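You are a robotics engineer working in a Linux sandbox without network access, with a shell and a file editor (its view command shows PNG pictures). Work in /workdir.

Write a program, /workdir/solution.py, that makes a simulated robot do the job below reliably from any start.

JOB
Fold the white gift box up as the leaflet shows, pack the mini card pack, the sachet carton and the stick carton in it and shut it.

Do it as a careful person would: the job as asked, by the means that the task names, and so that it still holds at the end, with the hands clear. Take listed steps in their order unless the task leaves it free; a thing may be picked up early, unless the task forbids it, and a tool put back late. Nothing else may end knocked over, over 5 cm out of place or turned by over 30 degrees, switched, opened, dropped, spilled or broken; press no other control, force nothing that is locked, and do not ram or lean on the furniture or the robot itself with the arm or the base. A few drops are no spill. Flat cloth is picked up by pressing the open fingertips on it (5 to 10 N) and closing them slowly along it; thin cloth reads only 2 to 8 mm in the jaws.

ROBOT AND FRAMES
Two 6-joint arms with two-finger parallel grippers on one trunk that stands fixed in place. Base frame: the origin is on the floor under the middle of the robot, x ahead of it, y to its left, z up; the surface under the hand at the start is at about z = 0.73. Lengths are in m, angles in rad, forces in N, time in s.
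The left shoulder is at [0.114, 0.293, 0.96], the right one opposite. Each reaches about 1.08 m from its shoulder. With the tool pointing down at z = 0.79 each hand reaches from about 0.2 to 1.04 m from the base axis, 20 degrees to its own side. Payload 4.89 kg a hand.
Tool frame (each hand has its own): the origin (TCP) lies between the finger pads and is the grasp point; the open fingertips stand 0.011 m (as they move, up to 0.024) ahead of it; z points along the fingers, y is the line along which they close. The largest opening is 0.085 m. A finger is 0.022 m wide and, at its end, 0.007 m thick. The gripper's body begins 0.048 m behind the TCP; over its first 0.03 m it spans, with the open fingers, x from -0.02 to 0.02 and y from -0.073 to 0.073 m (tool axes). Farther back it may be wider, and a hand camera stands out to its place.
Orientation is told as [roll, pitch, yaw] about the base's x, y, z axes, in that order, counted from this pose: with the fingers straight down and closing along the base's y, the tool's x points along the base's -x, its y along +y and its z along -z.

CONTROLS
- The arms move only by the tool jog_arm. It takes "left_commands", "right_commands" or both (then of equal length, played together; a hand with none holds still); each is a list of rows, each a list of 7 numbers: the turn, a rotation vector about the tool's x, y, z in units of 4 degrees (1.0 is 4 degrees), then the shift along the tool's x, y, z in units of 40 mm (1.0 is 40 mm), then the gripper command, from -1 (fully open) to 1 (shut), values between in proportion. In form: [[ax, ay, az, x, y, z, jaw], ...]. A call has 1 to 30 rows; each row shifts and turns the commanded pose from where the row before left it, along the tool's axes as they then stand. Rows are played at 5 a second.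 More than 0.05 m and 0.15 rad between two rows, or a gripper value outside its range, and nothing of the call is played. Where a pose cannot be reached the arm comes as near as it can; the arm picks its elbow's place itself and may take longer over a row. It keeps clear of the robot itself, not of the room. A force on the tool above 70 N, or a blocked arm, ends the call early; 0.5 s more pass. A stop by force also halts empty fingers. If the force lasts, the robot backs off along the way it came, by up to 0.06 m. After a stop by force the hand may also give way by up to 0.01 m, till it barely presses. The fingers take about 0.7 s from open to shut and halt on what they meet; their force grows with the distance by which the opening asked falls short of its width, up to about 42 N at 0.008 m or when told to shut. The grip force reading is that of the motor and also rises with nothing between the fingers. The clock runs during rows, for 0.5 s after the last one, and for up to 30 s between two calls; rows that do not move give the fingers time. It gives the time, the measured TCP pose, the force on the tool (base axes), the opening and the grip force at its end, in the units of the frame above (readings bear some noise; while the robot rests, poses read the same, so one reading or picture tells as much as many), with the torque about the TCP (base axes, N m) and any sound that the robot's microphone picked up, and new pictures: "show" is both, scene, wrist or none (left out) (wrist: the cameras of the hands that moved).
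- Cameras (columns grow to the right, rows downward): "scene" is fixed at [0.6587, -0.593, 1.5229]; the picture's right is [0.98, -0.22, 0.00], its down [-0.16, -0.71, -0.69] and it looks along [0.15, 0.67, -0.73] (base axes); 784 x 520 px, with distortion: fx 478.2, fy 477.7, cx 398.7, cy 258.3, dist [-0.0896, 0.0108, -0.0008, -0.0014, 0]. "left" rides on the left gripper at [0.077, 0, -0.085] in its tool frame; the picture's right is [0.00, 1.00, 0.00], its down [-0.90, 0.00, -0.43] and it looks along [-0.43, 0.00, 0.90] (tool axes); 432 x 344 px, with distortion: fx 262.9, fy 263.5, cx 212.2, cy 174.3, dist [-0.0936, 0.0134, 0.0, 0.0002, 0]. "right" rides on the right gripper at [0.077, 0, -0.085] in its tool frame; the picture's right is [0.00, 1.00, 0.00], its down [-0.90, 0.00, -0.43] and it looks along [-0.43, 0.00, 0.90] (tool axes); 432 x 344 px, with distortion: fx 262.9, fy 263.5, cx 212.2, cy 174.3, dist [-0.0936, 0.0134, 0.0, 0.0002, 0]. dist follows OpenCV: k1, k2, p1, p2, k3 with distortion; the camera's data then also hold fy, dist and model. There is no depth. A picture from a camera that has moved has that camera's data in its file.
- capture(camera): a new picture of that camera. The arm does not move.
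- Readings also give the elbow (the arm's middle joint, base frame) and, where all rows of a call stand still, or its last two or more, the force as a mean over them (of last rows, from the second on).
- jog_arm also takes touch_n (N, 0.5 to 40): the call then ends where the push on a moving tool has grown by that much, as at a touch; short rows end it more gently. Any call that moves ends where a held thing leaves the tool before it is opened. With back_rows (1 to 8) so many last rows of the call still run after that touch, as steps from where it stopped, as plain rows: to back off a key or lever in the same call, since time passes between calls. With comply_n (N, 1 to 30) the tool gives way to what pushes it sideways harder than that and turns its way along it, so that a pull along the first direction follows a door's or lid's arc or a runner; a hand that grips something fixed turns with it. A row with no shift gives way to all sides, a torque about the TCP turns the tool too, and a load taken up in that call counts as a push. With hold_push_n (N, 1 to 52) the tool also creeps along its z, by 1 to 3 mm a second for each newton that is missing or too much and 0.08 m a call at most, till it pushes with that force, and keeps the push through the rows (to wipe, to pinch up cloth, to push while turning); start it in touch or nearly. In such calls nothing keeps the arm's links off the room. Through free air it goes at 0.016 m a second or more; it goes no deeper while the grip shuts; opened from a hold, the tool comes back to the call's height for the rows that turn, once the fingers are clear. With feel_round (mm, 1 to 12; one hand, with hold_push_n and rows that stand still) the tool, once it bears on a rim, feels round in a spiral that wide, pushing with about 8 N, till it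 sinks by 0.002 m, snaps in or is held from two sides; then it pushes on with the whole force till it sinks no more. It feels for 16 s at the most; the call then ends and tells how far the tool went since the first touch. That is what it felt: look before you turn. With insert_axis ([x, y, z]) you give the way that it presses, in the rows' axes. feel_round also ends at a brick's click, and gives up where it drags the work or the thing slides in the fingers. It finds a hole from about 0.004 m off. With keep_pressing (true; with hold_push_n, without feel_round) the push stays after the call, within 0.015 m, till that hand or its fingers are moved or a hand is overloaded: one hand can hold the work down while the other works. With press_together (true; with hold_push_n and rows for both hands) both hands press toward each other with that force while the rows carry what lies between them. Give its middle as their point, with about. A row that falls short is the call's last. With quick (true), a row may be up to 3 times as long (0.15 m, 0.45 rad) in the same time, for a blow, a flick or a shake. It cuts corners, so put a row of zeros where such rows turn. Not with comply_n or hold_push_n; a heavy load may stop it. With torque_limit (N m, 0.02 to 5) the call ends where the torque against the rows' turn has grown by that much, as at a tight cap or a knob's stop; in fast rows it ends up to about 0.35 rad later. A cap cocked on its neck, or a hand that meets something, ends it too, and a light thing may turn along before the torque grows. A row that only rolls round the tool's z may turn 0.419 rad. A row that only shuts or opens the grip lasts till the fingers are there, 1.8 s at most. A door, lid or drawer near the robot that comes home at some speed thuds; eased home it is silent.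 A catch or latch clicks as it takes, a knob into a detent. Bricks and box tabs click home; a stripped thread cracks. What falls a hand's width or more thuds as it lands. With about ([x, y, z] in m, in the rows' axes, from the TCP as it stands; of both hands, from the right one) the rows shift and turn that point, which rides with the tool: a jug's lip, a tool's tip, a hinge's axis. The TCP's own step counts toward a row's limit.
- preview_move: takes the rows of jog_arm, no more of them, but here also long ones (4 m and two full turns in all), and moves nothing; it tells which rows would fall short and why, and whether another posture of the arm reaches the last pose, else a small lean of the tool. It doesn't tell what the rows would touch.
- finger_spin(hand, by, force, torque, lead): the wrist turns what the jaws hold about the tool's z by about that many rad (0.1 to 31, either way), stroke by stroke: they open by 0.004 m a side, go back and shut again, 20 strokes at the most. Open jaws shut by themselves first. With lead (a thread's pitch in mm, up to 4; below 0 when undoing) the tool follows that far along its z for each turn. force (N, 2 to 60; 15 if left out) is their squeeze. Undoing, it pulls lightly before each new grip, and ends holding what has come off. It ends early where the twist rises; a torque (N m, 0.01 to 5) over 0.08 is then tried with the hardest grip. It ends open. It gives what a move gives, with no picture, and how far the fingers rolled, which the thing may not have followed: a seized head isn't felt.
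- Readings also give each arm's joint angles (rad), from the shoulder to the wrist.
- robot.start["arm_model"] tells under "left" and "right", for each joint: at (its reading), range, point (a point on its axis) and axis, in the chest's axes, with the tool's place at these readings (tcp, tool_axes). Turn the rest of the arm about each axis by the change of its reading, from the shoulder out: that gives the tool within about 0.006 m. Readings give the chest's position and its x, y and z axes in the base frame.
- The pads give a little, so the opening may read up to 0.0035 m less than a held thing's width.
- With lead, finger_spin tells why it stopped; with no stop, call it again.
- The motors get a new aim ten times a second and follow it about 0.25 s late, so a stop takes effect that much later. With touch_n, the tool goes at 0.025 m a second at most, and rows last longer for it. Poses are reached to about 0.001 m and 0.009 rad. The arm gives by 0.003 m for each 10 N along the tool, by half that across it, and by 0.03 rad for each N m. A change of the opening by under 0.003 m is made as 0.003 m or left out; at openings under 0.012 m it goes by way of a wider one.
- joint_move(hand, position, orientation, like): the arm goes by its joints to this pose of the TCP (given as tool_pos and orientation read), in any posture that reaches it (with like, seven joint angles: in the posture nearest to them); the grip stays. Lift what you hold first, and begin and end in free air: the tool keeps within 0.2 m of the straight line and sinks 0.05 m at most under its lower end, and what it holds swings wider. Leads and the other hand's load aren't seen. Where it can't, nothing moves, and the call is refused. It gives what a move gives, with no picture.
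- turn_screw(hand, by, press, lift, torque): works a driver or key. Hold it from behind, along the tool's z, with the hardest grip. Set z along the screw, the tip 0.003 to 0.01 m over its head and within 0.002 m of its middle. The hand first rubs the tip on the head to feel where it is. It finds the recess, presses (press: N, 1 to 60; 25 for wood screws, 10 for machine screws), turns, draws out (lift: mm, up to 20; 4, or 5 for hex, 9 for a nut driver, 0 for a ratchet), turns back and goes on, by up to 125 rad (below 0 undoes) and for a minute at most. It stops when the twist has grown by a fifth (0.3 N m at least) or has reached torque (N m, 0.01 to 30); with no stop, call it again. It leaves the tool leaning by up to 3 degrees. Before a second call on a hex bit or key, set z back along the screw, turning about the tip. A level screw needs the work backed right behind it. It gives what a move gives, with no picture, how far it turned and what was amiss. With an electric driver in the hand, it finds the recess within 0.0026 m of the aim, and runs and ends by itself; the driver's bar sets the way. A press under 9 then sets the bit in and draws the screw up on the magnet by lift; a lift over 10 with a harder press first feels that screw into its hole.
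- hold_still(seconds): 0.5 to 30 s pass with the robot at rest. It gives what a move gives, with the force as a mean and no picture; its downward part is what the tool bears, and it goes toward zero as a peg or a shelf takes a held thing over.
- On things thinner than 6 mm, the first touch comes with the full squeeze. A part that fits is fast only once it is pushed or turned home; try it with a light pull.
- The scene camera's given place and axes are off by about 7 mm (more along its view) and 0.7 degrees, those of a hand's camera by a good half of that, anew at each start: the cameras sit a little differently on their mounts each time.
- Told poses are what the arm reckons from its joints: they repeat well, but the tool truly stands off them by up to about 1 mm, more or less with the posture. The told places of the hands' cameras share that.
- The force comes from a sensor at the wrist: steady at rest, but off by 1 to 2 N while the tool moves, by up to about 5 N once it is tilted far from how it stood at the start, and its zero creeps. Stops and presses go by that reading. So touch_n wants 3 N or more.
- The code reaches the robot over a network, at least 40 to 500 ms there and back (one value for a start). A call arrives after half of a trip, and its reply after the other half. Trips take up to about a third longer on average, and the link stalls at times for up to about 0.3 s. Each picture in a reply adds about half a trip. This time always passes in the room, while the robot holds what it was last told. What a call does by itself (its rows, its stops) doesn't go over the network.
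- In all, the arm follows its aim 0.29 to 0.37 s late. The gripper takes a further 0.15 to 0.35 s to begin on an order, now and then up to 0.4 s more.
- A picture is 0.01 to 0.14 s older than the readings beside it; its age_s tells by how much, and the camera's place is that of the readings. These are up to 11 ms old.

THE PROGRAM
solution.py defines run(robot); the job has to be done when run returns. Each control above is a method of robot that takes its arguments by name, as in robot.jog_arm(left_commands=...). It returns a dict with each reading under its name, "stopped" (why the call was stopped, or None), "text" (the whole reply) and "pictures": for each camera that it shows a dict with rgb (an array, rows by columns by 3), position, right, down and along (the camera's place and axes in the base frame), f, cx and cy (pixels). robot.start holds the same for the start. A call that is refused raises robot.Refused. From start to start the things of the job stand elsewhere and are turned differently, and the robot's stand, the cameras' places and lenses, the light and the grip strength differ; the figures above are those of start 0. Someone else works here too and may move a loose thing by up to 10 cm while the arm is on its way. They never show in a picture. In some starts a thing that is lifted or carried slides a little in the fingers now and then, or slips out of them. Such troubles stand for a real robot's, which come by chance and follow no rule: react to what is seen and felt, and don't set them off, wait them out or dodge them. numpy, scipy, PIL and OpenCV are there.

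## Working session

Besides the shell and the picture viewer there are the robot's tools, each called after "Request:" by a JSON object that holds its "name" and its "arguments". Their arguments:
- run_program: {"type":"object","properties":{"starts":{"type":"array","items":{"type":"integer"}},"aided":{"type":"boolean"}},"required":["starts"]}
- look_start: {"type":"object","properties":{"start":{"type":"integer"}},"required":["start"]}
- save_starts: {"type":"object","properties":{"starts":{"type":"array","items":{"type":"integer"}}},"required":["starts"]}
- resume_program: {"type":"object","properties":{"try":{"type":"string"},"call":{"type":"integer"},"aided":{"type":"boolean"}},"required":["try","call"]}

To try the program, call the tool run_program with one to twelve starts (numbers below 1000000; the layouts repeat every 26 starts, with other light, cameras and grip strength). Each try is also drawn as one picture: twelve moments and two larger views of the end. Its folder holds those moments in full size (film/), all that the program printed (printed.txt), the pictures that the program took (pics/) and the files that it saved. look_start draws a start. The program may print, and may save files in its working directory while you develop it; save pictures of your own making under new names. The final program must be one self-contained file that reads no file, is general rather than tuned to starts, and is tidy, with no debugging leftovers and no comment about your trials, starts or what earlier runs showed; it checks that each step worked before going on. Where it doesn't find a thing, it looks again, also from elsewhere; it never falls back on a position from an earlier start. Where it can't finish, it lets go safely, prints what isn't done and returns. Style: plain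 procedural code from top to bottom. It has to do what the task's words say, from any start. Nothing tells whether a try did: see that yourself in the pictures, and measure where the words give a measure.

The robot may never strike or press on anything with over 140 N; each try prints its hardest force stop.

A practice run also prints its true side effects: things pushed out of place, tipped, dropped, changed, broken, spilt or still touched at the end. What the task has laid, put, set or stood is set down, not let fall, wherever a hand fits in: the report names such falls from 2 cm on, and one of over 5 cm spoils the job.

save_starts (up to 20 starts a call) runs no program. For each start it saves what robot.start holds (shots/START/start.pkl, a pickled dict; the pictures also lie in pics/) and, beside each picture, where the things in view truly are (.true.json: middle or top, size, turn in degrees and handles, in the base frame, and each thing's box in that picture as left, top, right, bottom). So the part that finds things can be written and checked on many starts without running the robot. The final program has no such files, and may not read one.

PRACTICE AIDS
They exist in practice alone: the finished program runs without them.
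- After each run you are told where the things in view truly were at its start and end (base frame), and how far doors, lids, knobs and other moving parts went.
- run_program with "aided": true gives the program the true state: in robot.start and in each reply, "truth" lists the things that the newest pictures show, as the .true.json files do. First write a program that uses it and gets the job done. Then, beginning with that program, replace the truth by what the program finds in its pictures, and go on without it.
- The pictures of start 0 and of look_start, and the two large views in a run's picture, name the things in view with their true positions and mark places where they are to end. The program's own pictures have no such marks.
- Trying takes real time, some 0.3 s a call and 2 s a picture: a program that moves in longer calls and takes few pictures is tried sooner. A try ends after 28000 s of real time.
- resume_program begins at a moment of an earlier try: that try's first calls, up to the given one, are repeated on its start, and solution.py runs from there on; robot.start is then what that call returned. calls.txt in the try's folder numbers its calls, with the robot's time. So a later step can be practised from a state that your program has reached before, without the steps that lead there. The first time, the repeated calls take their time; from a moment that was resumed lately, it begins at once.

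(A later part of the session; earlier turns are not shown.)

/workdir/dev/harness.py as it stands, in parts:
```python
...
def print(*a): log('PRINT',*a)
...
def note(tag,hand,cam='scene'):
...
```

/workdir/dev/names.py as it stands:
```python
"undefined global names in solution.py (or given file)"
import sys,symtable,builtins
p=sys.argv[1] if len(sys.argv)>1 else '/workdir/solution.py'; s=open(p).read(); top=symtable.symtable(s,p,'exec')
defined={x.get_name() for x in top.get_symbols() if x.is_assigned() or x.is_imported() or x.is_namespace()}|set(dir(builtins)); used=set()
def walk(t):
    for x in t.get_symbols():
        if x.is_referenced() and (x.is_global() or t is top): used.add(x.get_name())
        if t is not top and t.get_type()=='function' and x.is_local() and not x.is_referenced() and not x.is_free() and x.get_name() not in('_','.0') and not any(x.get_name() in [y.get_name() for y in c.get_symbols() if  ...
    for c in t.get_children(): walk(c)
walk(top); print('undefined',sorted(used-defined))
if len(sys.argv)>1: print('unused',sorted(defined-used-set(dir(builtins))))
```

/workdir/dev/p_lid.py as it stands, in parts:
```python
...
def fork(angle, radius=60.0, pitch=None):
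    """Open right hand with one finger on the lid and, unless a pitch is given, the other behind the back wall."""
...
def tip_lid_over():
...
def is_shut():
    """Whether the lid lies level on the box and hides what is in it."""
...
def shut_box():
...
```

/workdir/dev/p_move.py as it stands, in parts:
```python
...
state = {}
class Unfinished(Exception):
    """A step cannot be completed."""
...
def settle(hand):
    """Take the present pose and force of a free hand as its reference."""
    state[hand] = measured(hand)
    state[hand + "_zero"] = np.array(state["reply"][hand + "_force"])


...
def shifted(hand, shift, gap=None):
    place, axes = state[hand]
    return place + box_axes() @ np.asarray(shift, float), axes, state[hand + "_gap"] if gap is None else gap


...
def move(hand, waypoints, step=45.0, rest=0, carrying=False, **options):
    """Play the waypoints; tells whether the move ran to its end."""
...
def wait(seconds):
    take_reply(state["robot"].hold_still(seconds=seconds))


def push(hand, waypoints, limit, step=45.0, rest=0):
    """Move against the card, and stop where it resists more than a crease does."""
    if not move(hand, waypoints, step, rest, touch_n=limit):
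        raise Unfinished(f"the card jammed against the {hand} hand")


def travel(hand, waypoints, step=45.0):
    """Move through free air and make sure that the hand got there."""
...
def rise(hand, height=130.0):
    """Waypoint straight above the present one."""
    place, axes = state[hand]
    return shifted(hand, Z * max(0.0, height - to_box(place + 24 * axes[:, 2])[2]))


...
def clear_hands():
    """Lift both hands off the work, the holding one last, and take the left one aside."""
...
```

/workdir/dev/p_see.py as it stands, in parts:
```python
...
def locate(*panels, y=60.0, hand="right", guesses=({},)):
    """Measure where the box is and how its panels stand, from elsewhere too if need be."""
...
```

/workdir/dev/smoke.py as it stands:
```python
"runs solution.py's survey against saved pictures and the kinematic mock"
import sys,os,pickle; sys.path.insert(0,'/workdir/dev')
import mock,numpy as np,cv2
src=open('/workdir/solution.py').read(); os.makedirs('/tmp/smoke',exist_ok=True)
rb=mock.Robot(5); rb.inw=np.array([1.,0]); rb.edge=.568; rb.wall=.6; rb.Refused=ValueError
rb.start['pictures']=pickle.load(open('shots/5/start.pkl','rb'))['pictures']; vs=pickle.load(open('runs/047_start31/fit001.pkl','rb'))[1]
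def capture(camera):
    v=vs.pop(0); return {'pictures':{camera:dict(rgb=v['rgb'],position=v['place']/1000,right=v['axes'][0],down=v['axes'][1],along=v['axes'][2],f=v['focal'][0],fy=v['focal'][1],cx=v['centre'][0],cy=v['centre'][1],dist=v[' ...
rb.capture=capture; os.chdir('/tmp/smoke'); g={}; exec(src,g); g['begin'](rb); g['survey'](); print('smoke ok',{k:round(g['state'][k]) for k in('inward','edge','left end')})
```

```bash
cd /workdir; cat dev/p_pack.py dev/p_lid.py dev/p_run.py; cat dev/harness.py dev/mk
```

```text
# ---------------------------------------------------------------- packing

def item_camera(hand, middle, yaw, period=180.0):
    """Of the headings along an item, the one nearest to the shoulder, in the box frame."""
    toward = heading(ARM_BASE[hand] - middle)
    return toward + wrap(yaw - toward, period) - state["box"]["yaw"]


def rough_place(hand, name):
    """Where an item's colour shows in a wide view, from the fixed camera or else from the hand."""
    for outlook in (None, (-150, -260), (0, 0), (-260, -60)):
        view = look(hand, *outlook, shoulder_side(hand), 300) if outlook else snap("scene")
        found = find_item(view, name, box_origin(), 700)
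        if found and found[2] < 16:
            return found[0]
    raise Unfinished(f"the {name} was not found")


def spot_item(hand, name, middle):
    """Middle and heading of an item, measured from close above it; `middle` is where it was last seen."""
    fits, height = [], 170
    for swing in (0, 0, 0, 35, 35, -35, -35, 0):
        found = find_item(look(hand, *to_box(middle)[:2], shoulder_side(hand) + swing, height), name, middle, 130)
        if not found or found[2] > 16:
            middle, height = rough_place(hand, name), 170
            continue
        beyond = stretch(hand, found[0]) > GRASP_REACH
        if beyond or (height < 170 and np.linalg.norm(found[0] - middle) < 12):
            fits.append(found)
            if found[2] < 2.5:
                break
        middle, height = found[0], 150 if beyond else 100
    if not fits:
        raise Unfinished(f"the {name} could not be measured")
    return min(fits, key=lambda one: one[2])[:2]


def needed_pull(hand, name, middle):
    """The way, in the box frame, that an item has to come before the hand can grasp it."""
    inward = (ARM_BASE[hand] - middle) * (1, 1, 0) / stretch(hand, middle)
    too_far = max(0.0, stretch(hand, middle) - GRASP_REACH)
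    too_left = max(0.0, 3.5 * (wall_lean(hand, to_box(middle), attitude()) - 470 / SIZES[name][1]))
    return (too_far * inward + too_left * table_side()[1]) @ box_axes()


def draw_nearer(hand, name, middle, yaw):
    """Hook a fingertip behind an item that lies too far off to grasp, and draw it closer."""
    way = needed_pull(hand, name, middle)
    side = heading(way) + wrap(yaw - state["box"]["yaw"] - heading(way), 90.0)
    toward = heading(ARM_BASE[hand] - middle) - state["box"]["yaw"]
    half = (corners_of(name, yaw) @ box_axes() @ unit(side)).max()
    lean = np.clip((stretch(hand, middle) + half - 870) / 4.6, 0, 42)
    axes = attitude(toward + wrap(side + 90 - toward, 180.0), toward, lean)
    axes = off_wall(hand, to_box(middle) - (half + 18) * unit(side), axes) @ axes
    start = to_box(middle) - (half + bulge(axes, unit(side)) + 9) * unit(side) + (7 + bulge(axes, Z)) * Z
    pull = 9 + (np.linalg.norm(way) + 10) / np.cos(np.radians(heading(way) - side))
    go_over(hand, start + 25 * Z, axes, height=90)
    move(hand, [at(start, axes)], step=5, touch_n=6)
    move(hand, [shifted(hand, pull * unit(side))], step=10, touch_n=15)
    move(hand, [shifted(hand, 8 * (Z - unit(side)))])
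    travel(hand, [rise(hand, 60)])
    note("drawn", hand, None)


def grasp(hand, name, middle, yaw, across, offset):
    """Take an item across its length (0) or width (1), `offset` from its middle; tells whether it is in the fingers."""
    size = SIZES[name][across]
    toward = heading(ARM_BASE[hand] - middle) - state["box"]["yaw"]
    axes = attitude(item_camera(hand, middle, yaw + 90 - 90 * across), toward, max(0.0, (stretch(hand, middle) - 905) / 4.6))
    axes = off_wall(hand, to_box(middle), axes) @ axes
    height = 7.5 + bulge(axes, Z) + 0.3 * size * abs(axes[2, 1])
    place, axes, _ = at(to_box(middle) + offset * unit(heading(axes[:, 0])) + height * Z, axes, size)
    gap = min(85.0, size + 14)
    travel(hand, [(place + 85 * Z, axes, gap)])
    if not move(hand, [(place, axes, gap)], step=5, touch_n=6):
        place = state[hand][0] + 1.5 * Z
        if tip(hand)[2] > ITEM_TOP - 2:
            return False
    move(hand, [(place, axes, size - 5)], rest=4)
    note("grasp", hand, None)
    return abs(opening(hand) - size + 0.5) < 2.5


def carry(hand, place, axes):
    """Carry the held item above the box's walls and lower it onto a place; tells whether it got down."""
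    gap = state[hand + "_gap"]
    if not move(hand, [rise(hand, 78), (place + 73 * Z, axes, gap)], step=25, rest=1, carrying=True):
        return False
    for _ in range(2):
        move(hand, [(place - 2 * Z, axes, gap)], step=4, carrying=True, touch_n=6)
        if measured(hand)[0][2] < place[2] + 8:
            break
    return measured(hand)[0][2] < place[2] + 8 + ITEM_HEIGHT


def put_in(hand, name, across, offset):
    """Set the held item down in the box, or else back where it lay. Held by its ends, it has to stay off the sides."""
    place, axes = state[hand]
    camera = item_camera(hand, box_origin(), state["box"]["yaw"] + 90 - 90 * across)
    level = attitude(camera, camera, -np.degrees(np.arcsin(axes[2, 0])))
    x, y = SLOTS[name]
    point = (x if across else np.clip(x, -18, 18), y, 7.0 + bulge(level, Z)) + offset * unit(camera)
    if not carry(hand, *at(point, level, SIZES[name][across])[:2]):
        carry(hand, place, axes)
        raise Unfinished(f"something is in the way of the {name}")
    note("set", hand, None)


def is_packed(name, middle, yaw, slack):
    """Within `slack` of its place in the box, and clear of where the wings and the flap come down."""
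    x, y, _ = to_box(middle + corners_of(name, yaw)).T
    astray = np.abs(np.column_stack([x, y]) - SLOTS[name]) - np.divide(SIZES[name], 2)
    return astray.max() < slack and np.abs(x).max() < 90 and -66 < y.min() and y.max() < 78


def pack_items(hand, places):
    tries = dict.fromkeys(SIZES, 0)

    def turn_of(name):
        """First one that lies astray in the box; last one that would have to be drawn past the others."""
        outside = np.any(np.abs(to_box(places[name])[:2]) > (SIDE_X, WALL_Y))
        return outside, tries[name] // 5, np.linalg.norm(needed_pull(hand, name, places[name])), tries[name]

    for _ in range(30):
        name = min(tries, key=turn_of)
        locate(y=20, hand=hand)
        places[name], yaw = spot_item(hand, name, places[name])
        if is_packed(name, places[name], yaw, 9 if tries[name] < 5 else 200):
            del tries[name]
            if not tries:
                return
        elif name == min(tries, key=turn_of):
            try:
                if needed_pull(hand, name, places[name]).any():
                    draw_nearer(hand, name, places[name], yaw)
                else:
                    grips = [grip for grip in GRIPS if SIZES[name][grip[0]] < 82]
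                    grip = grips[tries[name] % len(grips)]
                    tries[name] += 1
                    if not grasp(hand, name, places[name], yaw, *grip):
                        raise Unfinished(f"the {name} is not in the fingers")
                    put_in(hand, name, *grip)
            except Unfinished as trouble:
                print("Trouble:", trouble)
            places[name] = to_world(tip(hand) * (1, 1, 0))
            move(hand, [shifted(hand, 0 * Z, min(85.0, state[hand + "_gap"] + 13))], rest=3)
    raise Unfinished("not packed: " + ", ".join(tries))


def pack():
    places = {name: rough_place("right", name) for name in SIZES}
    hand = min(ARM_BASE, key=lambda name: stretch(name, places["mini card pack"]) + stretch(name, box_origin()))
    stow("left" if hand == "right" else "right")
    if hand == "left":
        views = [look(hand, 0, 20, camera, height) for camera, height in ((0, 230), (-70, 150))]
        state["box"] = fit(views, state["box"], mount_doubts(hand))
        learn_white(views[0])
        note("survey", None, views)
    pack_items(hand, places)
    if hand == "left":
        stow(hand)
# ---------------------------------------------------------------- the lid

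def fold_flap(attempt):
    """The flap is left springy: its rubbing on the front wall is what keeps the lid shut."""
    travel("right", [rise("right"), at((-15, 350, 130), attitude(0))])
    pin("left", 25, 178, leaning_left(36, -50))
    fold_from_table("flap", np.array([-10, FLAP_Y, HALF]), Y, FLAP, attitude(0, -90, 2), 136 + 5 * attempt)


def fold_far_wing(attempt):
    travel("right", [rise("right"), at((-160, 240, 130), attitude(90))])
    pin("left", 25, 178, leaning_left(36, -50))
    fold_from_table("far wing", np.array([-WING_X, 228, HALF]), -X, WING, attitude(90, 0, 2), 163 + 5 * attempt)


def fold_near_wing(attempt):
    pin("right", -40, 205, attitude(90, 150, 8))
    fold_from_below(np.array([WING_X, 222, HALF]), WING, attitude(-62, -62, 46), 167 + 5 * attempt)


def raise_lid(attempt):
    """Tilt the back wall up from below, so that a finger can later get behind the lid."""
    slide_box(5)
    pin("right", -20, 20, attitude(175, 180, 6), 28)
    axes = attitude(-38, -38, 58)
    hinge = np.array([90, WALL_Y, HALF])
    points = []
    for angle in np.radians(np.arange(0, 65, 4)):
        radial, ahead = np.cos(angle) * Y + np.sin(angle) * Z, np.cos(angle) * Z - np.sin(angle) * Y
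        points.append(hinge + 112 * radial - 17 * ahead)
    lift_from_below(points, axes)


def fold_lid_panels():
    place_box(EDGE_INSET, 112, state["inward"] + 180)
    carry_out(fold_flap, {"flap": (62, 94)}, y=170)
    carry_out(fold_far_wing, {"far wing": (88, 104)}, y=130)
    carry_out(fold_near_wing, {"near wing": (88, 104)}, y=130)


def lift_lid():
    carry_out(raise_lid, {"back wall": (15, 33)}, y=130)
    place_box(122, 85, state["inward"] + 180)
    state["station"] = None


def lid_frame(angle):
    """Directions along the lid and out of its top, with the lid tipped over from upright."""
    cos, sin = np.cos(np.radians(angle)), np.sin(np.radians(angle))
    return cos * Z - sin * Y, cos * Y + sin * Z


def fork(angle, radius=60.0, pitch=None):
    """Open right hand with one finger on the lid and, unless a pitch is given, the other behind the back wall."""
    radial, normal = lid_frame(angle)
    front = np.array([45, WALL_Y, WALL + HALF]) + radius * radial + HALF * normal
    if pitch is None:
        pitch = np.degrees(np.arccos((WALL_Y + HALF - front[1]) / FORK))
    rear = turn(X, -pitch) @ Y
    return at(front + rear * FORK / 2 + normal * max(0.0, 6.5 * rear @ normal), attitude(0, 90, pitch), FORK)


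def on_flap(angle, slope, reach, axes):
    """Left fingertip on the flap, which hangs `slope` degrees inward of plumb, `reach` from its crease."""
    hang, outside = turn(X, slope) @ -Z, turn(X, slope) @ -Y
    crease = np.array([45, WALL_Y, WALL + HALF]) + (FLAP_Y - LID_Y) * lid_frame(angle)[0]
    corner = -11 * axes[:, 0] + 6.5 * np.sign(axes[1, 1]) * axes[:, 1]
    return at(crease + reach * hang + HALF * outside - corner, axes)


def tip_lid_over():
    axes = attitude(0, 90, 25)
    rising = flap_path(np.array([45, WALL_Y, HALF]), Y, FLAP_Y + HALF - WALL_Y, axes, np.arange(18.0, 90.0, 4.0), 22.0)
    rear = turn(X, -25) @ Y * FORK / 2
    rising = [at(fingertips(waypoint) + rear, axes, FORK) for waypoint in rising]
    go_over("right", fingertips(rising[0]) + 28 * Y, axes, FORK, height=230)
    pin("left", 70, -74, attitude(-40, -40, 45), 18, WALL + 2 * HALF)
    push("right", rising, 25, rest=1)
    note("lift", "right")
    push("right", [fork(angle, 128, 25) for angle in np.arange(0, 51, 5)], 25, rest=1)
    note("over", "right")
    push("right", [fork(50, 60, 37)], 25, step=10)
    push("right", [fork(50)], 25, step=3, rest=1)
    note("fork", "right")


def tuck_flap():
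    """While the right hand brings the lid down, the left one keeps the flap inside the front wall."""
    axes = attitude(-40, -40, 45)
    move("left", [shifted("left", 12 * Z), shifted("left", (10, -45, 20)), on_flap(62, -68, 36, axes)], step=20, rest=1)
    settle("left")
    push("right", [fork(angle) for angle in (54, 58, 63)], 25, rest=1)
    note("fork", "right")
    push("left", [on_flap(62, slope, 36, axes) for slope in np.arange(-55, -7, 6)], 25, rest=1)
    note("flap", "left")
    for angle, slope, reach in ((66, -5, 35), (69, -3, 33), (72, -2, 28), (75, -4, 21), (78, -12, 15)):
        push("right", [fork(angle + 2)], 20, rest=1)
        push("left", [on_flap(angle, slope, reach, axes)], 20, rest=1)
        note("tuck", "left")
    move("left", [shifted("left", (0, -25, 3)), shifted("left", (40, -45, 40))], step=10, rest=1)
    note("off", "left")
    move("right", [fork(angle) for angle in (86, 90, 93.5)], step=2, rest=1, touch_n=35)
    note("down", "right")
    wait(5)


def is_shut():
    """Whether the lid lies level on the box and hides what is in it."""
    view = look("right", -45, 0, 0, 250, 15)
    model = fit_folds(view, {**state["box"], "back wall": 89.0, "lid": 92.0}, ["lid"])
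    rgb, _ = table_plan(view, box_origin(), state["box"]["yaw"], (90, 70), 2.0, ITEM_TOP)
    showing = sum(coloured(view, rgb, name).sum() for name in SIZES)
    note("fit", None, (view, ("back wall", "lid"), model))
    note("showing", None, [showing])
    return model["back wall"] + model["lid"] > 176 and share_seen(view, model) > 0.7 and showing < 100


def shut_box():
    for _ in range(3):
        try:
            tip_lid_over()
            tuck_flap()
        except Unfinished as trouble:
            print("Trouble:", trouble)
        move("right", [shifted("right", (0, 8, 15))], step=4, rest=1)
        travel("right", [rise("right", 220)])
        note("free", "right")
        clear_hands()
        if is_shut():
            return
        locate(y=-40, guesses=[{"back wall": 52.0, "lid": 54.0}])
    raise Unfinished("the lid does not stay shut")
# ---------------------------------------------------------------- the job

STEPS = [("finding the blank", survey), ("folding up the sides", fold_sides), ("folding in the ears", fold_ears),
         ("locking the front wall", fold_front), ("folding the wings and the flap", fold_lid_panels),
         ("raising the lid", lift_lid), ("packing the three items", pack), ("shutting the lid", shut_box)]


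def begin(robot):
    state.clear()
    state.update(robot=robot, reply=robot.start, inward=0.0, station=None, white={}, clicked=False,
                 box=dict.fromkeys(["x", "y", "yaw", *PANELS], 0.0))
    for hand in ARM_BASE:
        settle(hand)
        state[hand + "_gap"] = min(85.0, opening(hand))


def withdraw(robot):
    """Lift each hand that is still down at the work."""
    for hand in ARM_BASE:
        try:
            settle(hand)
            if tip(hand)[2] < 125:
                unpin(hand)
                move(hand, [rise(hand, 180)], step=15, touch_n=15)
        except robot.Refused as trouble:
            print(f"The {hand} hand could not be lifted:", trouble)


def run(robot):
    begin(robot)
    for number, (_, step) in enumerate(STEPS):
        try:
            step()
        except (Unfinished, robot.Refused) as trouble:
            print("Stopped:", trouble)
            print("Not done:", ", ".join(name for name, _ in STEPS[number:]))
            withdraw(robot)
            return
    print("The box is folded, packed and shut.")
# ---- DEV
import sys,pickle,traceback,time,builtins
np.set_printoptions(precision=1,suppress=True,linewidth=200)
LOG=open('log.txt','w'); FITS=[]
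def log(*a): builtins.print(*a,file=LOG,flush=True)
def print(*a): log('PRINT',*a)
NAMES={'side':'side','ear':'ear'}
def mine(k): return k.replace('right','near').replace('left','far').replace('lid wing','wing').replace('lid flap','flap')
def short(k): return ''.join(w[0] for w in k.split()) if k not in('flap','far wing') else {'flap':'fl','far wing':'fwg'}[k]
REF={'':(0,0),'near side':(130.6,0),'far side':(-130.6,0),'lid':(0,216.3),'back wall':(0,110.8),'front wall':(0,-110.7),'flap':(0,317.3),'inner wall':(0,-174.9)}
def things(r):
    t=r.get('truth') or []
    if isinstance(t,dict): t=t['things']
    return {mine(x['name'].replace('white gift box','').strip()):x for x in t}
def angles(r): return ' '.join(short(k)+':%.0f'%v['now'] for k,v in things(r).items() if 'now' in v and abs(v['now'])>0.9)
def truth_pose(T):
    A=[];B=[]
    if '' not in T: return None
    for k,v in REF.items():
        if k in T and abs(T[k].get('now',0))<1 and T[k]['centre'][2]<0.7325: A.append(v);B.append(T[k]['centre'][:2])
    if len(A)<2: return np.r_[np.array(T['']['centre'][:2])*1000,730],T['']['yaw']
    A=np.array(A,float);B=np.array(B)*1000
    yaw=np.degrees(np.angle(np.sum(((B-B.mean(0))@[1,1j])*np.conj((A-A.mean(0))@[1,1j]))))
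    return np.r_[B.mean(0)-turn(Z,yaw)[:2,:2]@A.mean(0),730],yaw
def peek():
    h=state['robot']; return h.jog_arm(left_commands=[[0]*6+[float(np.clip(1-state['left_gap']/42.5,-1,1))]],right_commands=[[0]*6+[float(np.clip(1-state['right_gap']/42.5,-1,1))]],show='both')
def snap(camera):
    r=state['robot'].capture(camera=camera); v=as_view(camera,r['pictures'][camera]); v['T']=things(r); return v
def slim(v): return {**{k:x for k,x in v.items() if k!='shades'},'rgb':v['rgb'].astype(np.uint8)}
def versus(T,m,panels=()):
    p=truth_pose(T); o=''
    if p: o='err %s %.1f'%((((m['x'],m['y'],730)-p[0])@turn(Z,m['yaw']))[:2],wrap(m['yaw']-p[1]))
    for k in PANELS:
        t=T.get(k,{}).get('now')
        if k in panels or (t is not None and abs(t-m[k])>5): o+=' %s:%.0f/%s'%(short(k),m[k],'?' if t is None else '%.0f'%t)
    return o
def keep(*a): FITS.append(a); pickle.dump(a,open('fit%03d.pkl'%len(FITS),'wb')); return len(FITS)
def note(tag,hand,cam='scene'):
    r=state['reply']
    if hand is None:
        b=state['box']
        if tag=='fit':
            v,panels,m=cam; n=keep(tag,slim(v),panels,dict(b),m)
            log(f" fit{n} t{r['time']:.0f} moved",to_box((m['x'],m['y'],730))[:2],'%.1f'%wrap(m['yaw']-b['yaw']),'sh%.2f'%share_seen(v,m),versus(v.get('T',{}),m,panels))
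        elif tag=='survey':
            n=keep(tag,[slim(v) for v in cam],dict(b)); log(f' survey{n}',box_origin()[:2],'%.0f'%b['yaw'],np.round([share_seen(v,b) for v in cam],2).tolist(),versus(cam[0].get('T',{}),b))
        elif tag=='item':
            name,f,v=cam; t=v.get('T',{}).get(name)
            if not f or f[2]>16:
                if t and in_sight(v,project(v,1000*np.array(t['centre']))) and sys._getframe(2).f_code.co_name!='is_packed': log(' item',name[:4],v['camera'][0],'none',keep(tag,slim(v),name,dict(b)))
                return
            if not any(x[0]=='item' and np.array_equal(x[1]['place'],v['place']) and v['camera']!='scene' for x in FITS[-1:]): keep(tag,slim(v),name,dict(b))
            log(f' item{len(FITS)}',name[:4],v['camera'][0],to_box(f[0])[:2].round(),'r%.1f'%f[2],*(['err',(f[0]-1000*np.array(t['centre']))[:2],'%.0f'%wrap(f[1]-t['yaw'],180),'z%.0f'%(t['centre'][2]*1000)] if t else []))
        elif tag=='amiss':
            if cam: log(' AMISS',cam)
        else: log(' '+tag,np.round(cam,2).tolist())
        return
    e=(measured(hand)[0]-state[hand][0])@box_axes(); a=''
    if cam and VERB: a=angles(state['robot'].capture(camera=hand))
    if VERB or tag in QUIET: log(f"{tag} {hand[0]} t{r['time']:.0f}",tip(hand).round(),'e',e,'F',force(hand).round(),'w%.1f'%opening(hand),a)
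QUIET={'grasp','set','seat','pinch'}
_move=move
def move(hand,waypoints,*a,**k):
    ok=_move(hand,waypoints,*a,**k); r=state['reply']
    snd=[l[:80] for l in r['text'].split('\n') if 'sound' in l or 'heard' in l]
    if snd: log('   ',*snd)
    if not ok: log('   stop',hand[0],tip(hand).round(),'F',force(hand).round(),r['stopped'][:70])
    return ok
_travel=travel
def travel(hand,waypoints,*a,**k):
    try: _travel(hand,waypoints,*a,**k)
    except Unfinished:
        log('   MISS',[f.name for f in traceback.extract_stack()[-4:-1]],fingertips(waypoints[-1]).round(),'got',tip(hand).round(),'%.0f'%np.degrees(Rotation.from_matrix(state[hand][1].T@waypoints[-1][1]).magnitude()),'q',np.degrees(state['reply'][hand+'_joint angles']).round()); raise
def run(robot):
    robot_start=robot.start; t0=time.time()
    begin(robot); state.update(pickle.loads(SAVED) if SAVED else {})
    if 'table' in state: state['inward'],state['edge']=state['table']; state.setdefault('left end',795.)
    try:
        for s in STAGES:
            log('==',s,'t%.0f'%state['reply']['time'],time.strftime('%H:%M:%S'),'cpu%.0f'%time.process_time()); globals()[s]()
            wait(0.5); r=state['reply']
            pickle.dump((r['time'],{k:v for k,v in state.items() if k not in('robot','reply')}),open(s+'.pkl','wb'))
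        log('DONE t%.0f'%r['time'],time.strftime('%H:%M:%S'))
    except Exception as e:
        log('FAIL',repr(e)[:200],[f'{f.name}:{f.lineno}' for f in traceback.extract_tb(e.__traceback__)][1:])
        for h in('left','right'): log(h,tip(h),'e',(measured(h)[0]-state[h][0])@box_axes(),'F',force(h),'q',np.degrees(state['reply'][h+'_joint angles']).round())
        log(state['reply']['text'][:200].split('\n')[0]); log(angles(peek()))
#!/usr/bin/env python
"dev/mk stage1,stage2 [run_no after_stage] [v=N]"
import sys,glob,pickle,os
os.chdir('/workdir')
a=[x for x in sys.argv[1:] if '=' not in x]; o=dict(x.split('=') for x in sys.argv[1:] if '=' in x)
parts=[p for p in('move','see','fold','pack','lid','run') if os.path.exists(f'dev/p_{p}.py') and p not in o.get('skip','')]
s='\n'.join(open(f'dev/p_{p}.py').read() for p in parts); saved=None
if len(a)>1:
    d=glob.glob(f'runs/{int(a[1]):03d}_start'+o.get('s','*'))[0]; t,st=pickle.load(open(f'{d}/{a[2]}.pkl','rb')); saved=pickle.dumps(st)
    c=[l.split() for l in open(d+'/calls.txt')]; n=min(c,key=lambda l:(round(abs(float(l[1])-t),1),l[3]=='capture'))
    print('resume',os.path.basename(d),n)
s+=f"\nVERB={o.get('v',1)}\nSAVED={saved!r}\nSTAGES={a[0].split(',')!r}\n"+open('dev/harness.py').read()
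if os.path.exists('dev/extra.py'): s+=open('dev/extra.py').read()
open('solution.py','w').write(s); compile(s,'s','exec')
```

```bash
cd /workdir; dev/mk pack,shut_box 51 lift_lid s=30 v=0; python dev/names.py; timeout 300 python dev/smoke.py 2>&1 | tail -5; cat dev/last dev/tail; ls runs | tail -30
```

```text
resume 051_start30 ['207', '636.7', 's', 'hold_still']
undefined []
smoke ok {'inward': 0, 'edge': 569, 'left end': 594}
cd /workdir; for d in $(ls -d runs/* | tail -${1:-1}); do echo "#### $d"; cat $d/log.txt | sed 's/  */ /g; s/\[ /[/g; s/ \]/]/g; s/\. / /g; s/\.\]/]/g' | sed 's/ stopped in row/ row/; s/(\(left\|right\) hand): the force on the tool//' | grep -E "${2:-.}" | cut -c1-${3:-170}; done
cd /workdir; dev/last ${3:-1} . 400 | sed -n "/== $1/,\$p" | sed 's/ wt:86.[0-9]* iw:94.[0-9]*//; s/ \(wt\|iw\|fw\|[nf][fb]e\|ns\|fs\):\(8[6-9]\|9[0-4]\)\b//g' | cut -c1-170 | head -${2:-50}
047_start40
048_start31
049_start31
050_start30
050_start36
050_start43
050_start46
050_start49
050_start51
050_start53
050_start66
051_start30
051_start36
051_start43
051_start46
051_start49
051_start51
051_start53
051_start66
052_start51
053_start66
054_start66
055_start66
056_start66
057_start66
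058_start66
059_start66
060_start66
061_start30
062_start46
```

Request:
{"name": "resume_program", "arguments": {"try": "051_start30", "call": 207, "aided": true}}

```text
start 30: the program ran to its end; ended at 996 s after 159 calls; force stops 0; side effects: none; picture: runs/063_start30/film.png
truly, at the start (base frame, m): white gift box middle [0.686, -0.357, 0.731], turned 148.0 degrees; mini card pack middle [0.95, -0.117, 0.742], turned -86.0 degrees; white gift box inside top [0.685, -0.358, 0.733], turned 148.0 degrees; sachet carton middle [1.03, -0.112, 0.742], turned -87.0 degrees; stick carton middle [0.883, -0.121, 0.742], turned -85.0 degrees; white gift box lid middle [0.572, -0.541, 0.731], turned to 0.0 degrees (shut 90.0, open 0.0); white gift box back wall middle [0.627, -0.451, 0.731], turned to -0.0 degrees (shut 90.0, open 0.0); white gift box left lid wing middle [0.672, -0.607, 0.731], turned to 0.0 degrees (shut 90.0, open 0.0); white gift box right front ear middle [0.631, -0.197, 0.731], turned to -0.0 degrees (shut 90.0, open 0.0); white gift box left back ear middle [0.74, -0.517, 0.731], turned to 0.0 degrees (shut 90.0, open 0.0); white gift box right lid wing middle [0.468, -0.481, 0.731], turned to 0.0 degrees (shut 90.0, open 0.0); white gift box lid flap middle [0.519, -0.627, 0.731], turned to 0.0 degrees (shut 90.0, open 0.0); white gift box right back ear middle [0.518, -0.38, 0.731], turned to 0.0 degrees (shut 90.0, open 0.0); white gift box inner wall middle [0.778, -0.208, 0.731], turned to -0.0 degrees (shut 90.0, open 0.0); white gift box left side middle [0.797, -0.426, 0.731], turned to 0.0 degrees (shut 90.0, open 0.0); white gift box wall top middle [0.761, -0.235, 0.731], turned to -0.0 degrees (shut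 90.0, open 0.0)
truly, at the end (base frame, m): white gift box wall top middle [0.725, -0.25, 0.789], turned to 93.6 degrees (shut 90.0, open 0.0); white gift box lid middle [0.656, -0.3, 0.786], turned to 94.5 degrees (shut 90.0, open 0.0); white gift box left lid wing middle [0.714, -0.375, 0.764], turned to 96.0 degrees (shut 90.0, open 0.0); white gift box left side middle [0.722, -0.378, 0.761], turned to 89.7 degrees (shut 90.0, open 0.0); white gift box inner wall middle [0.722, -0.252, 0.761], turned to 85.7 degrees (shut 90.0, open 0.0); white gift box front wall middle [0.728, -0.248, 0.761], turned to 89.5 degrees (shut 90.0, open 0.0); white gift box lid flap middle [0.719, -0.254, 0.758], turned to 85.4 degrees (shut 90.0, open 0.0); white gift box back wall middle [0.595, -0.344, 0.761], turned to 88.0 degrees (shut 90.0, open 0.0); white gift box right side middle [0.602, -0.213, 0.761], turned to 89.7 degrees (shut 90.0, open 0.0); white gift box right lid wing middle [0.602, -0.221, 0.764], turned to 94.8 degrees (shut 90.0, open 0.0); gift tray middle [0.962, -0.116, 0.736], turned -86.0 degrees; box leaflet middle [0.92, -0.658, 0.863], turned -131.0 degrees
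truly, parts that move: white gift box lid turns from 90 (shut) to 0 (open) degrees: 0 at the start, -0.6 to 94.5 on the way, 94.5 at the end; white gift box back wall turns from 90 (shut) to 0 (open) degrees: -0 at the start, -0 to 90.4 on the way, 88 at the end; white gift box left lid wing turns from 90 (shut) to 0 (open) degrees: 0 at the start, 0 to 96.3 on the way, 96 at the end; white gift box right front ear turns from 90 (shut) to 0 (open) degrees: -0 at the start, -0 to 89.6 on the way, 89.6 at the end; white gift box left back ear turns from 90 (shut) to 0 (open) degrees: 0 at the start, 0 to 90 on the way, 89.5 at the end; white gift box right lid wing turns from 90 (shut) to 0 (open) degrees: 0 at the start, 0 to 95 on the way, 94.8 at the end; white gift box lid flap turns from 90 (shut) to 0 (open) degrees: 0 at the start, 0 to 108 on the way, 85.4 at the end; white gift box right back ear turns from 90 (shut) to 0 (open) degrees: 0 at the start, 0 to 90.8 on the way, 89.5 at the end
```

```bash
cd /workdir; dev/last 1 . 170 | head -90
```

```text
#### runs/063_start30
== pack t637 06:33:40 cpu0
 item1 mini s [-57 -339] r10.0 err [-18.8 -1.8] -4 z742
 item2 sach s [-112 -401] r8.6 err [-15.8 -0.8] -3 z742
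 item3 stic s [-25 -302] r1.1 err [-0.8 -1.3] -1 z742
 fit4 t643 moved [-0.1 0.2] 0.0 sh0.94 err [0.6 0.6] -0.4 l:6/-1
 item5 mini r [-69 -353] r0.6 err [-0.9 0.2] -0 z742
 fit6 t650 moved [-0.2 -0.2] -0.1 sh0.95 err [0.4 0.4] -0.5 l:5/-1
 item7 stic r [-23 -303] r0.5 err [-1 0.3] -0 z742
 item8 stic r [-23 -303] r0.4 err [-1.3 0.3] -0 z742
grasp r t665 [-22 -302 7] e [0.2 0.8 -0.7] F [0 -0 3] w25.5 
 stop r [1 54 6] F [-0 -0 1] row 19  changed by as mu
set r t676 [1 54 6] e [0 0 0] F [-0 -0 1] w25.5 
 fit9 t680 moved [0 0] 0.0 sh0.95 err [0.5 0.5] -0.4 l:5/-1
 item10 stic r [2 55] r0.4 err [-2.1 0.3] -2 z741
 item11 stic r [3 55] r0.5 err [-2.2 0.6] -1 z741
 fit12 t689 moved [0.2 -0.2] -0.0 sh0.95 err [0.7 0.3] -0.4 l:5/-1
 item13 mini r [-68 -352] r0.5 err [-1.4 0.1] 0 z742
 fit14 t711 moved [0.1 -0.1] 0.0 sh0.95 err [0.8 0.2] -0.4 l:5/-1
 item15 mini r [-43 -324] r0.5 err [-1.4 0.9] 1 z742
 item16 mini r [-42 -323] r0.5 err [-2.5 0.9] 0 z742
grasp r t727 [-42 -324 7] e [-0.5 -0.7 -0.3] F [0 -0 0] w51.9 
 stop r [-46 -4 6] F [0 -0 1] row 19  changed by as mu
set r t738 [-46 -4 6] e [0 0 0] F [0 -0 1] w51.9 
 fit17 t742 moved [-0.3 0.1] -0.0 sh0.95 err [0.6 0.3] -0.5 l:5/-1
 item18 mini r [-44 -4] r0.5 err [-1.3 -0.1] 1 z741
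 item19 mini r [-44 -4] r0.6 err [-1.6 0.1] 1 z741
 fit20 t751 moved [0.3 0.3] 0.1 sh0.95 err [0.8 0.6] -0.4 l:5/-1
 item21 sach r [-122 -413] r0.7 err [-0.8 0.5] 0 z742
 stop r [-150 -442 20] F [0 -0 1] row 5  changed by as muc
 fit22 t777 moved [-0.3 -0.1] -0.0 sh0.95 err [0.5 0.5] -0.4 l:5/-1
 item23 sach r [-40 -330] r0.6 err [-1.7 0.9] 0 z742
 item24 sach r [-40 -330] r0.5 err [-1.9 1.1] 0 z742
grasp r t793 [-40 -331 9] e [-0.4 -0.4 1.3] F [0 0 1] w47.3 
set r t803 [43 -5 8] e [-0.2 -1.3 3.1] F [0 -0 1] w47.3 
 fit25 t807 moved [0.2 -0.4] -0.0 sh0.95 err [0.7 0.1] -0.4 l:5/-1
 item26 sach r [43 -3] r0.8 err [-1.2 -0.6] -0 z741
 item27 sach r [44 -3] r0.8 err [-1.6 -0.6] -2 z741
== shut_box t814 06:34:52 cpu3
 fit28 t892 moved [-0.3 3.7] -0.3 sh0.98 err [1.3 5.3] 0.2 fw:84/90 bw:92/88 l:87/92 fl:74/87
 showing [944]
 fit29 t894 moved [-1.4 4.2] -0.3 sh0.61 err [0.2 5.8] 0.3 fw:83/90 bw:52/88 l:54/92 fl:74/87
 fit30 t972 moved [18.7 0.2] -9.3 sh0.67 err [1 28.3] -0.1 fw:76/90 wt:86/94 iw:94/86 bw:89/88 l:92/94 fl:74/85
 showing [462]
 fit31 t975 moved [11.4 -36.2] -10.0 sh0.28 err [-0.1 -8.8] -0.7 fw:83/90 wt:86/94 iw:94/86 bw:52/88 l:54/94 fl:74/85
 fit32 t978 moved [14.8 -20.4] -9.3 sh0.71 err [0.6 7.4] -0.0 fw:83/90 wt:86/94 iw:94/86 bw:53/88 l:55/94 fl:74/85
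 MISS ['shut_box', 'tip_lid_over', 'go_over'] [45 340 28] got [47 340 114] 0 q [-63 -32 0 159 123 65 -9]
PRINT Trouble: the right hand did not reach its place
 fit33 t992 moved [0.4 -1.2] -0.1 sh0.93 err [1 6.2] -0.1 fw:83/90 wt:86/94 iw:94/86 bw:93/88 l:88/94 fl:74/85
 showing [927]
 fit34 t994 moved [-0.1 -0.9] -0.0 sh0.56 err [0.4 6.5] -0.1 fw:83/90 wt:86/94 iw:94/86 bw:52/88 l:54/94 fl:74/85
FAIL Unfinished('the lid does not stay shut') ['shut_box:1373']
left [264.6 -158.4 150.3] e [0.3 0.2 0.2] F [0.2 0.3 0.1] q [25 34 0 82 115 90 -27]
right [-44.5 -38.8 249.9] e [0 0 0] F [0 0 0] q [-7 28 0 75 93 79 46]
time: 994.0
wt:94 l:94 fs:90 iw:86 fw:90 fl:85 bw:88 ns:90 nw:95
```

View /workdir/runs/063_start30/film.png

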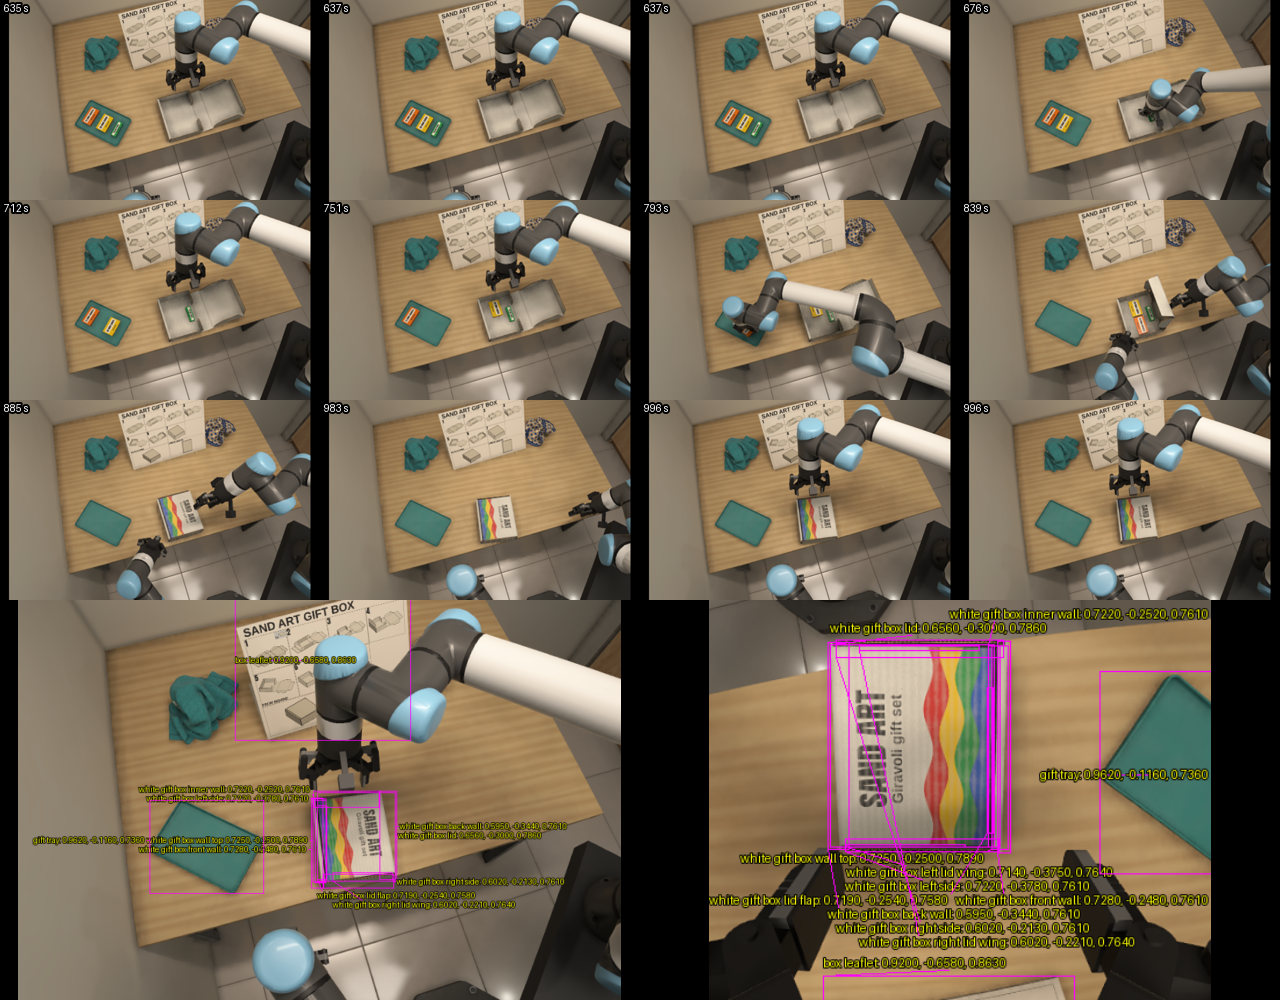

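```bash
cd /workdir; cat dev/ed.py; python - <<'E'
exec(open('dev/ed.py').read())
s=open(L).read()
a=s.index('def is_shut():')
s=s[:a]+'''def shut_box():
    guesses = [{"back wall": wall, "lid": lid} for wall, lid in ((89.0, 92.0), (52.0, 54.0), (86.0, 54.0))]
    for _ in range(3):
        try:
            tip_lid_over()
            tuck_flap()
        except Unfinished as trouble:
            print("Trouble:", trouble)
        move("right", [shifted("right", (0, 8, 15))], step=4, rest=1)
        travel("right", [rise("right", 220)])
        note("free", "right")
        clear_hands()
        locate("lid", y=0, guesses=guesses)
        if state["box"]["back wall"] + state["box"]["lid"] > 175:
            return
    raise Unfinished("the lid does not stay shut")
'''
open(L,'w').write(s)
E
cat > dev/extra.py <<'E'
_tuck=tuck_flap
def tuck_flap():
    global tuck_flap
    tuck_flap=_tuck
    move("left", [shifted("left", 12 * Z), shifted("left", (10, -45, 20)), shifted("left",(60,-100,60))], step=20, rest=1)
    settle("left")
    push("right", [fork(angle) for angle in (54, 58, 63, 68,73,78,82)], 25, rest=1)
    note("down", "right")
    move("right", [fork(angle) for angle in (86, 90, 93.5)], step=2, rest=1, touch_n=35)
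    note("down", "right")
    wait(5)
E
dev/mk shut_box 63 pack s=30 v=1
```

```text
M,S,F,P,L=[f'/workdir/dev/p_{x}.py' for x in('move','see','fold','pack','lid')]; H='/workdir/dev/harness.py'; K='/workdir/dev/mock.py'
def sub(path,old,new,n=1):
    s=open(path).read(); assert s.count(old)>=1,(path,old); open(path,'w').write(s.replace(old,new,n))
resume 063_start30 ['290', '814.2', 's', 'hold_still']
```

Request:
{"name": "resume_program", "arguments": {"try": "063_start30", "call": 290, "aided": true}}

```text
start 30: the program ran to its end; ended at 965 s after 56 calls; force stops 0; side effects: none; picture: runs/064_start30/film.png
truly, at the start (base frame, m): white gift box middle [0.686, -0.357, 0.731], turned 148.0 degrees; mini card pack middle [0.95, -0.117, 0.742], turned -86.0 degrees; white gift box inside top [0.685, -0.358, 0.733], turned 148.0 degrees; sachet carton middle [1.03, -0.112, 0.742], turned -87.0 degrees; stick carton middle [0.883, -0.121, 0.742], turned -85.0 degrees; white gift box lid middle [0.572, -0.541, 0.731], turned to 0.0 degrees (shut 90.0, open 0.0); white gift box back wall middle [0.627, -0.451, 0.731], turned to -0.0 degrees (shut 90.0, open 0.0); white gift box left lid wing middle [0.672, -0.607, 0.731], turned to 0.0 degrees (shut 90.0, open 0.0); white gift box right front ear middle [0.631, -0.197, 0.731], turned to -0.0 degrees (shut 90.0, open 0.0); white gift box left back ear middle [0.74, -0.517, 0.731], turned to 0.0 degrees (shut 90.0, open 0.0); white gift box right lid wing middle [0.468, -0.481, 0.731], turned to 0.0 degrees (shut 90.0, open 0.0); white gift box lid flap middle [0.519, -0.627, 0.731], turned to 0.0 degrees (shut 90.0, open 0.0); white gift box right back ear middle [0.518,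 -0.38, 0.731], turned to 0.0 degrees (shut 90.0, open 0.0); white gift box inner wall middle [0.778, -0.208, 0.731], turned to -0.0 degrees (shut 90.0, open 0.0); white gift box left side middle [0.797, -0.426, 0.731], turned to 0.0 degrees (shut 90.0, open 0.0); white gift box wall top middle [0.761, -0.235, 0.731], turned to -0.0 degrees (shut 90.0, open 0.0)
truly, at the end (base frame, m): white gift box middle [0.659, -0.317, 0.731], turned 137.0 degrees; mini card pack middle [0.695, -0.345, 0.741], turned 135.0 degrees; white gift box inside top [0.658, -0.318, 0.733], turned 137.0 degrees; sachet carton middle [0.627, -0.281, 0.741], turned 139.0 degrees; stick carton middle [0.62, -0.356, 0.741], turned 137.0 degrees; white gift box lid flap middle [0.619, -0.36, 0.927], turned to 74.5 degrees (shut 90.0, open 0.0); white gift box lid middle [0.59, -0.39, 0.851], turned to 51.9 degrees (shut 90.0, open 0.0); white gift box right lid wing middle [0.536, -0.309, 0.85], turned to 94.7 degrees (shut 90.0, open 0.0); white gift box wall top middle [0.713, -0.26, 0.79], turned to 87.8 degrees (shut 90.0, open 0.0); white gift box left side middle [0.734, -0.387, 0.761], turned to 89.5 degrees (shut 90.0, open 0.0); white gift box left back ear middle [0.658, -0.424, 0.761], turned to 88.6 degrees (shut 90.0, open 0.0); white gift box inner wall middle [0.71, -0.263, 0.761], turned to 91.5 degrees (shut 90.0, open 0.0); white gift box front wall middle [0.715, -0.257, 0.761], turned to 89.5 degrees (shut 90.0, open 0.0); white gift box back wall middle [0.591, -0.39, 0.754], turned to 51.2 degrees (shut 90.0, open 0.0); white gift box right front ear middle [0.66, -0.21, 0.761], turned to 89.6 degrees (shut 90.0, open 0.0); white gift box right back ear middle [0.553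, -0.324, 0.761], turned to 91.1 degrees (shut 90.0, open 0.0)
truly, parts that move: white gift box lid turns from 90 (shut) to 0 (open) degrees: 0 at the start, -0.6 to 85.9 on the way, 51.9 at the end; white gift box back wall turns from 90 (shut) to 0 (open) degrees: -0 at the start, -0 to 90.4 on the way, 51.2 at the end; white gift box left lid wing turns from 90 (shut) to 0 (open) degrees: 0 at the start, 0 to 96.6 on the way, 96.3 at the end; white gift box right front ear turns from 90 (shut) to 0 (open) degrees: -0 at the start, -0 to 90.2 on the way, 89.6 at the end; white gift box left back ear turns from 90 (shut) to 0 (open) degrees: 0 at the start, 0 to 90 on the way, 88.6 at the end; white gift box right lid wing turns from 90 (shut) to 0 (open) degrees: 0 at the start, 0 to 95 on the way, 94.7 at the end; white gift box lid flap turns from 90 (shut) to 0 (open) degrees: 0 at the start, 0 to 81.5 on the way, 74.5 at the end; white gift box right back ear turns from 90 (shut) to 0 (open) degrees: 0 at the start, 0 to 105.2 on the way, 91.1 at the end
```

```bash
cd /workdir; dev/tail shut_box 90
```

```text
== shut_box t814 06:38:20 cpu0
pin l t828 [70 -74 68] e [0 0 0] F [3 3 23] w0.0 
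lift r t840 [45 135 176] e [0.5 0.2 0.1] F [0 1 -0] w70.0 l:8 fl:76 nw:95 fwg:96 bw:78
over r t847 [46 19 129] e [1.4 1.5 -0.2] F [-0 1 2] w70.0 l:48 nw:95 fl:76 bw:90 fwg:96
fork r t853 [46 61 74] e [1.1 1.4 0.4] F [1 0 3] w70.4 bw:90 l:47 nw:95 fl:76 fwg:96
down r t858 [46 53 53] e [0.7 0.7 0.4] F [-0 -0 3] w70.8 bw:90 l:79 nw:95 fl:72 fwg:96
down r t861 [46 53 46] e [0.8 1.1 4.1] F [1 0 12] w71.9 bw:90 l:85 nw:95 fwg:96
free r t870 [45 61 226] e [0 0 0] F [0 0 0] w70.0 fl:60 nw:95 l:51 fwg:96 bw:50
 fit1 t878 moved [-0.8 -8.5] -0.6 sh0.59 err [0.9 -3.8] -0.1 bw:93/50 l:80/51 fl:74/60 fbe:83/89
pin l t890 [70 -75 67] e [0 0 0] F [-1 -0 23] w0.0 
lift r t902 [46 135 177] e [0.2 0.5 0.5] F [0 -0 -0] w70.0 fl:60 l:51 nw:95 fwg:96 bw:50
 stop r [44 34 153] F [-1 -0 8] row 11  changed by as mu
PRINT Trouble: the card jammed against the right hand
free r t913 [44 41 227] e [0 0 0] F [0 0 0] w70.0 fl:75 nw:95 l:52 fwg:96
 fit2 t921 moved [0.4 0.7] 0.8 sh0.84 err [1.6 -3] -0.3 bw:89/51 l:3/52 fbe:83/89
pin l t933 [69 -74 68] e [0 0 0] F [-0 1 24] w0.0 
lift r t945 [44 134 176] e [-1.4 -0.1 -0.6] F [-0 0 0] w70.0 l:52 fl:75 nw:95 fwg:96 bw:51
 stop r [42 34 151] F [-3 2 5] row 11  changed by as mu
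PRINT Trouble: the card jammed against the right hand
free r t955 [42 42 227] e [0 0 0] F [0 0 0] w70.0 fl:74 nw:95 l:52 fwg:96
 fit3 t963 moved [0.7 -1.3] 1.0 sh0.85 err [1.1 -3.8] -0.3 bw:89/51 l:3/52 fbe:83/89
FAIL Unfinished('the lid does not stay shut') ['shut_box:1363']
left [245.6 -223.4 150] e [-0.2 -0.1 -0.2] F [-0 -0.1 -0.4] q [24 33 0 82 116 90 -27]
right [-46.7 2.1 248.8] e [0 0 0] F [0 0 0] q [-9 27 0 77 92 81 34]
time: 962.9
fl:74 l:52 nw:95 bw:51
```

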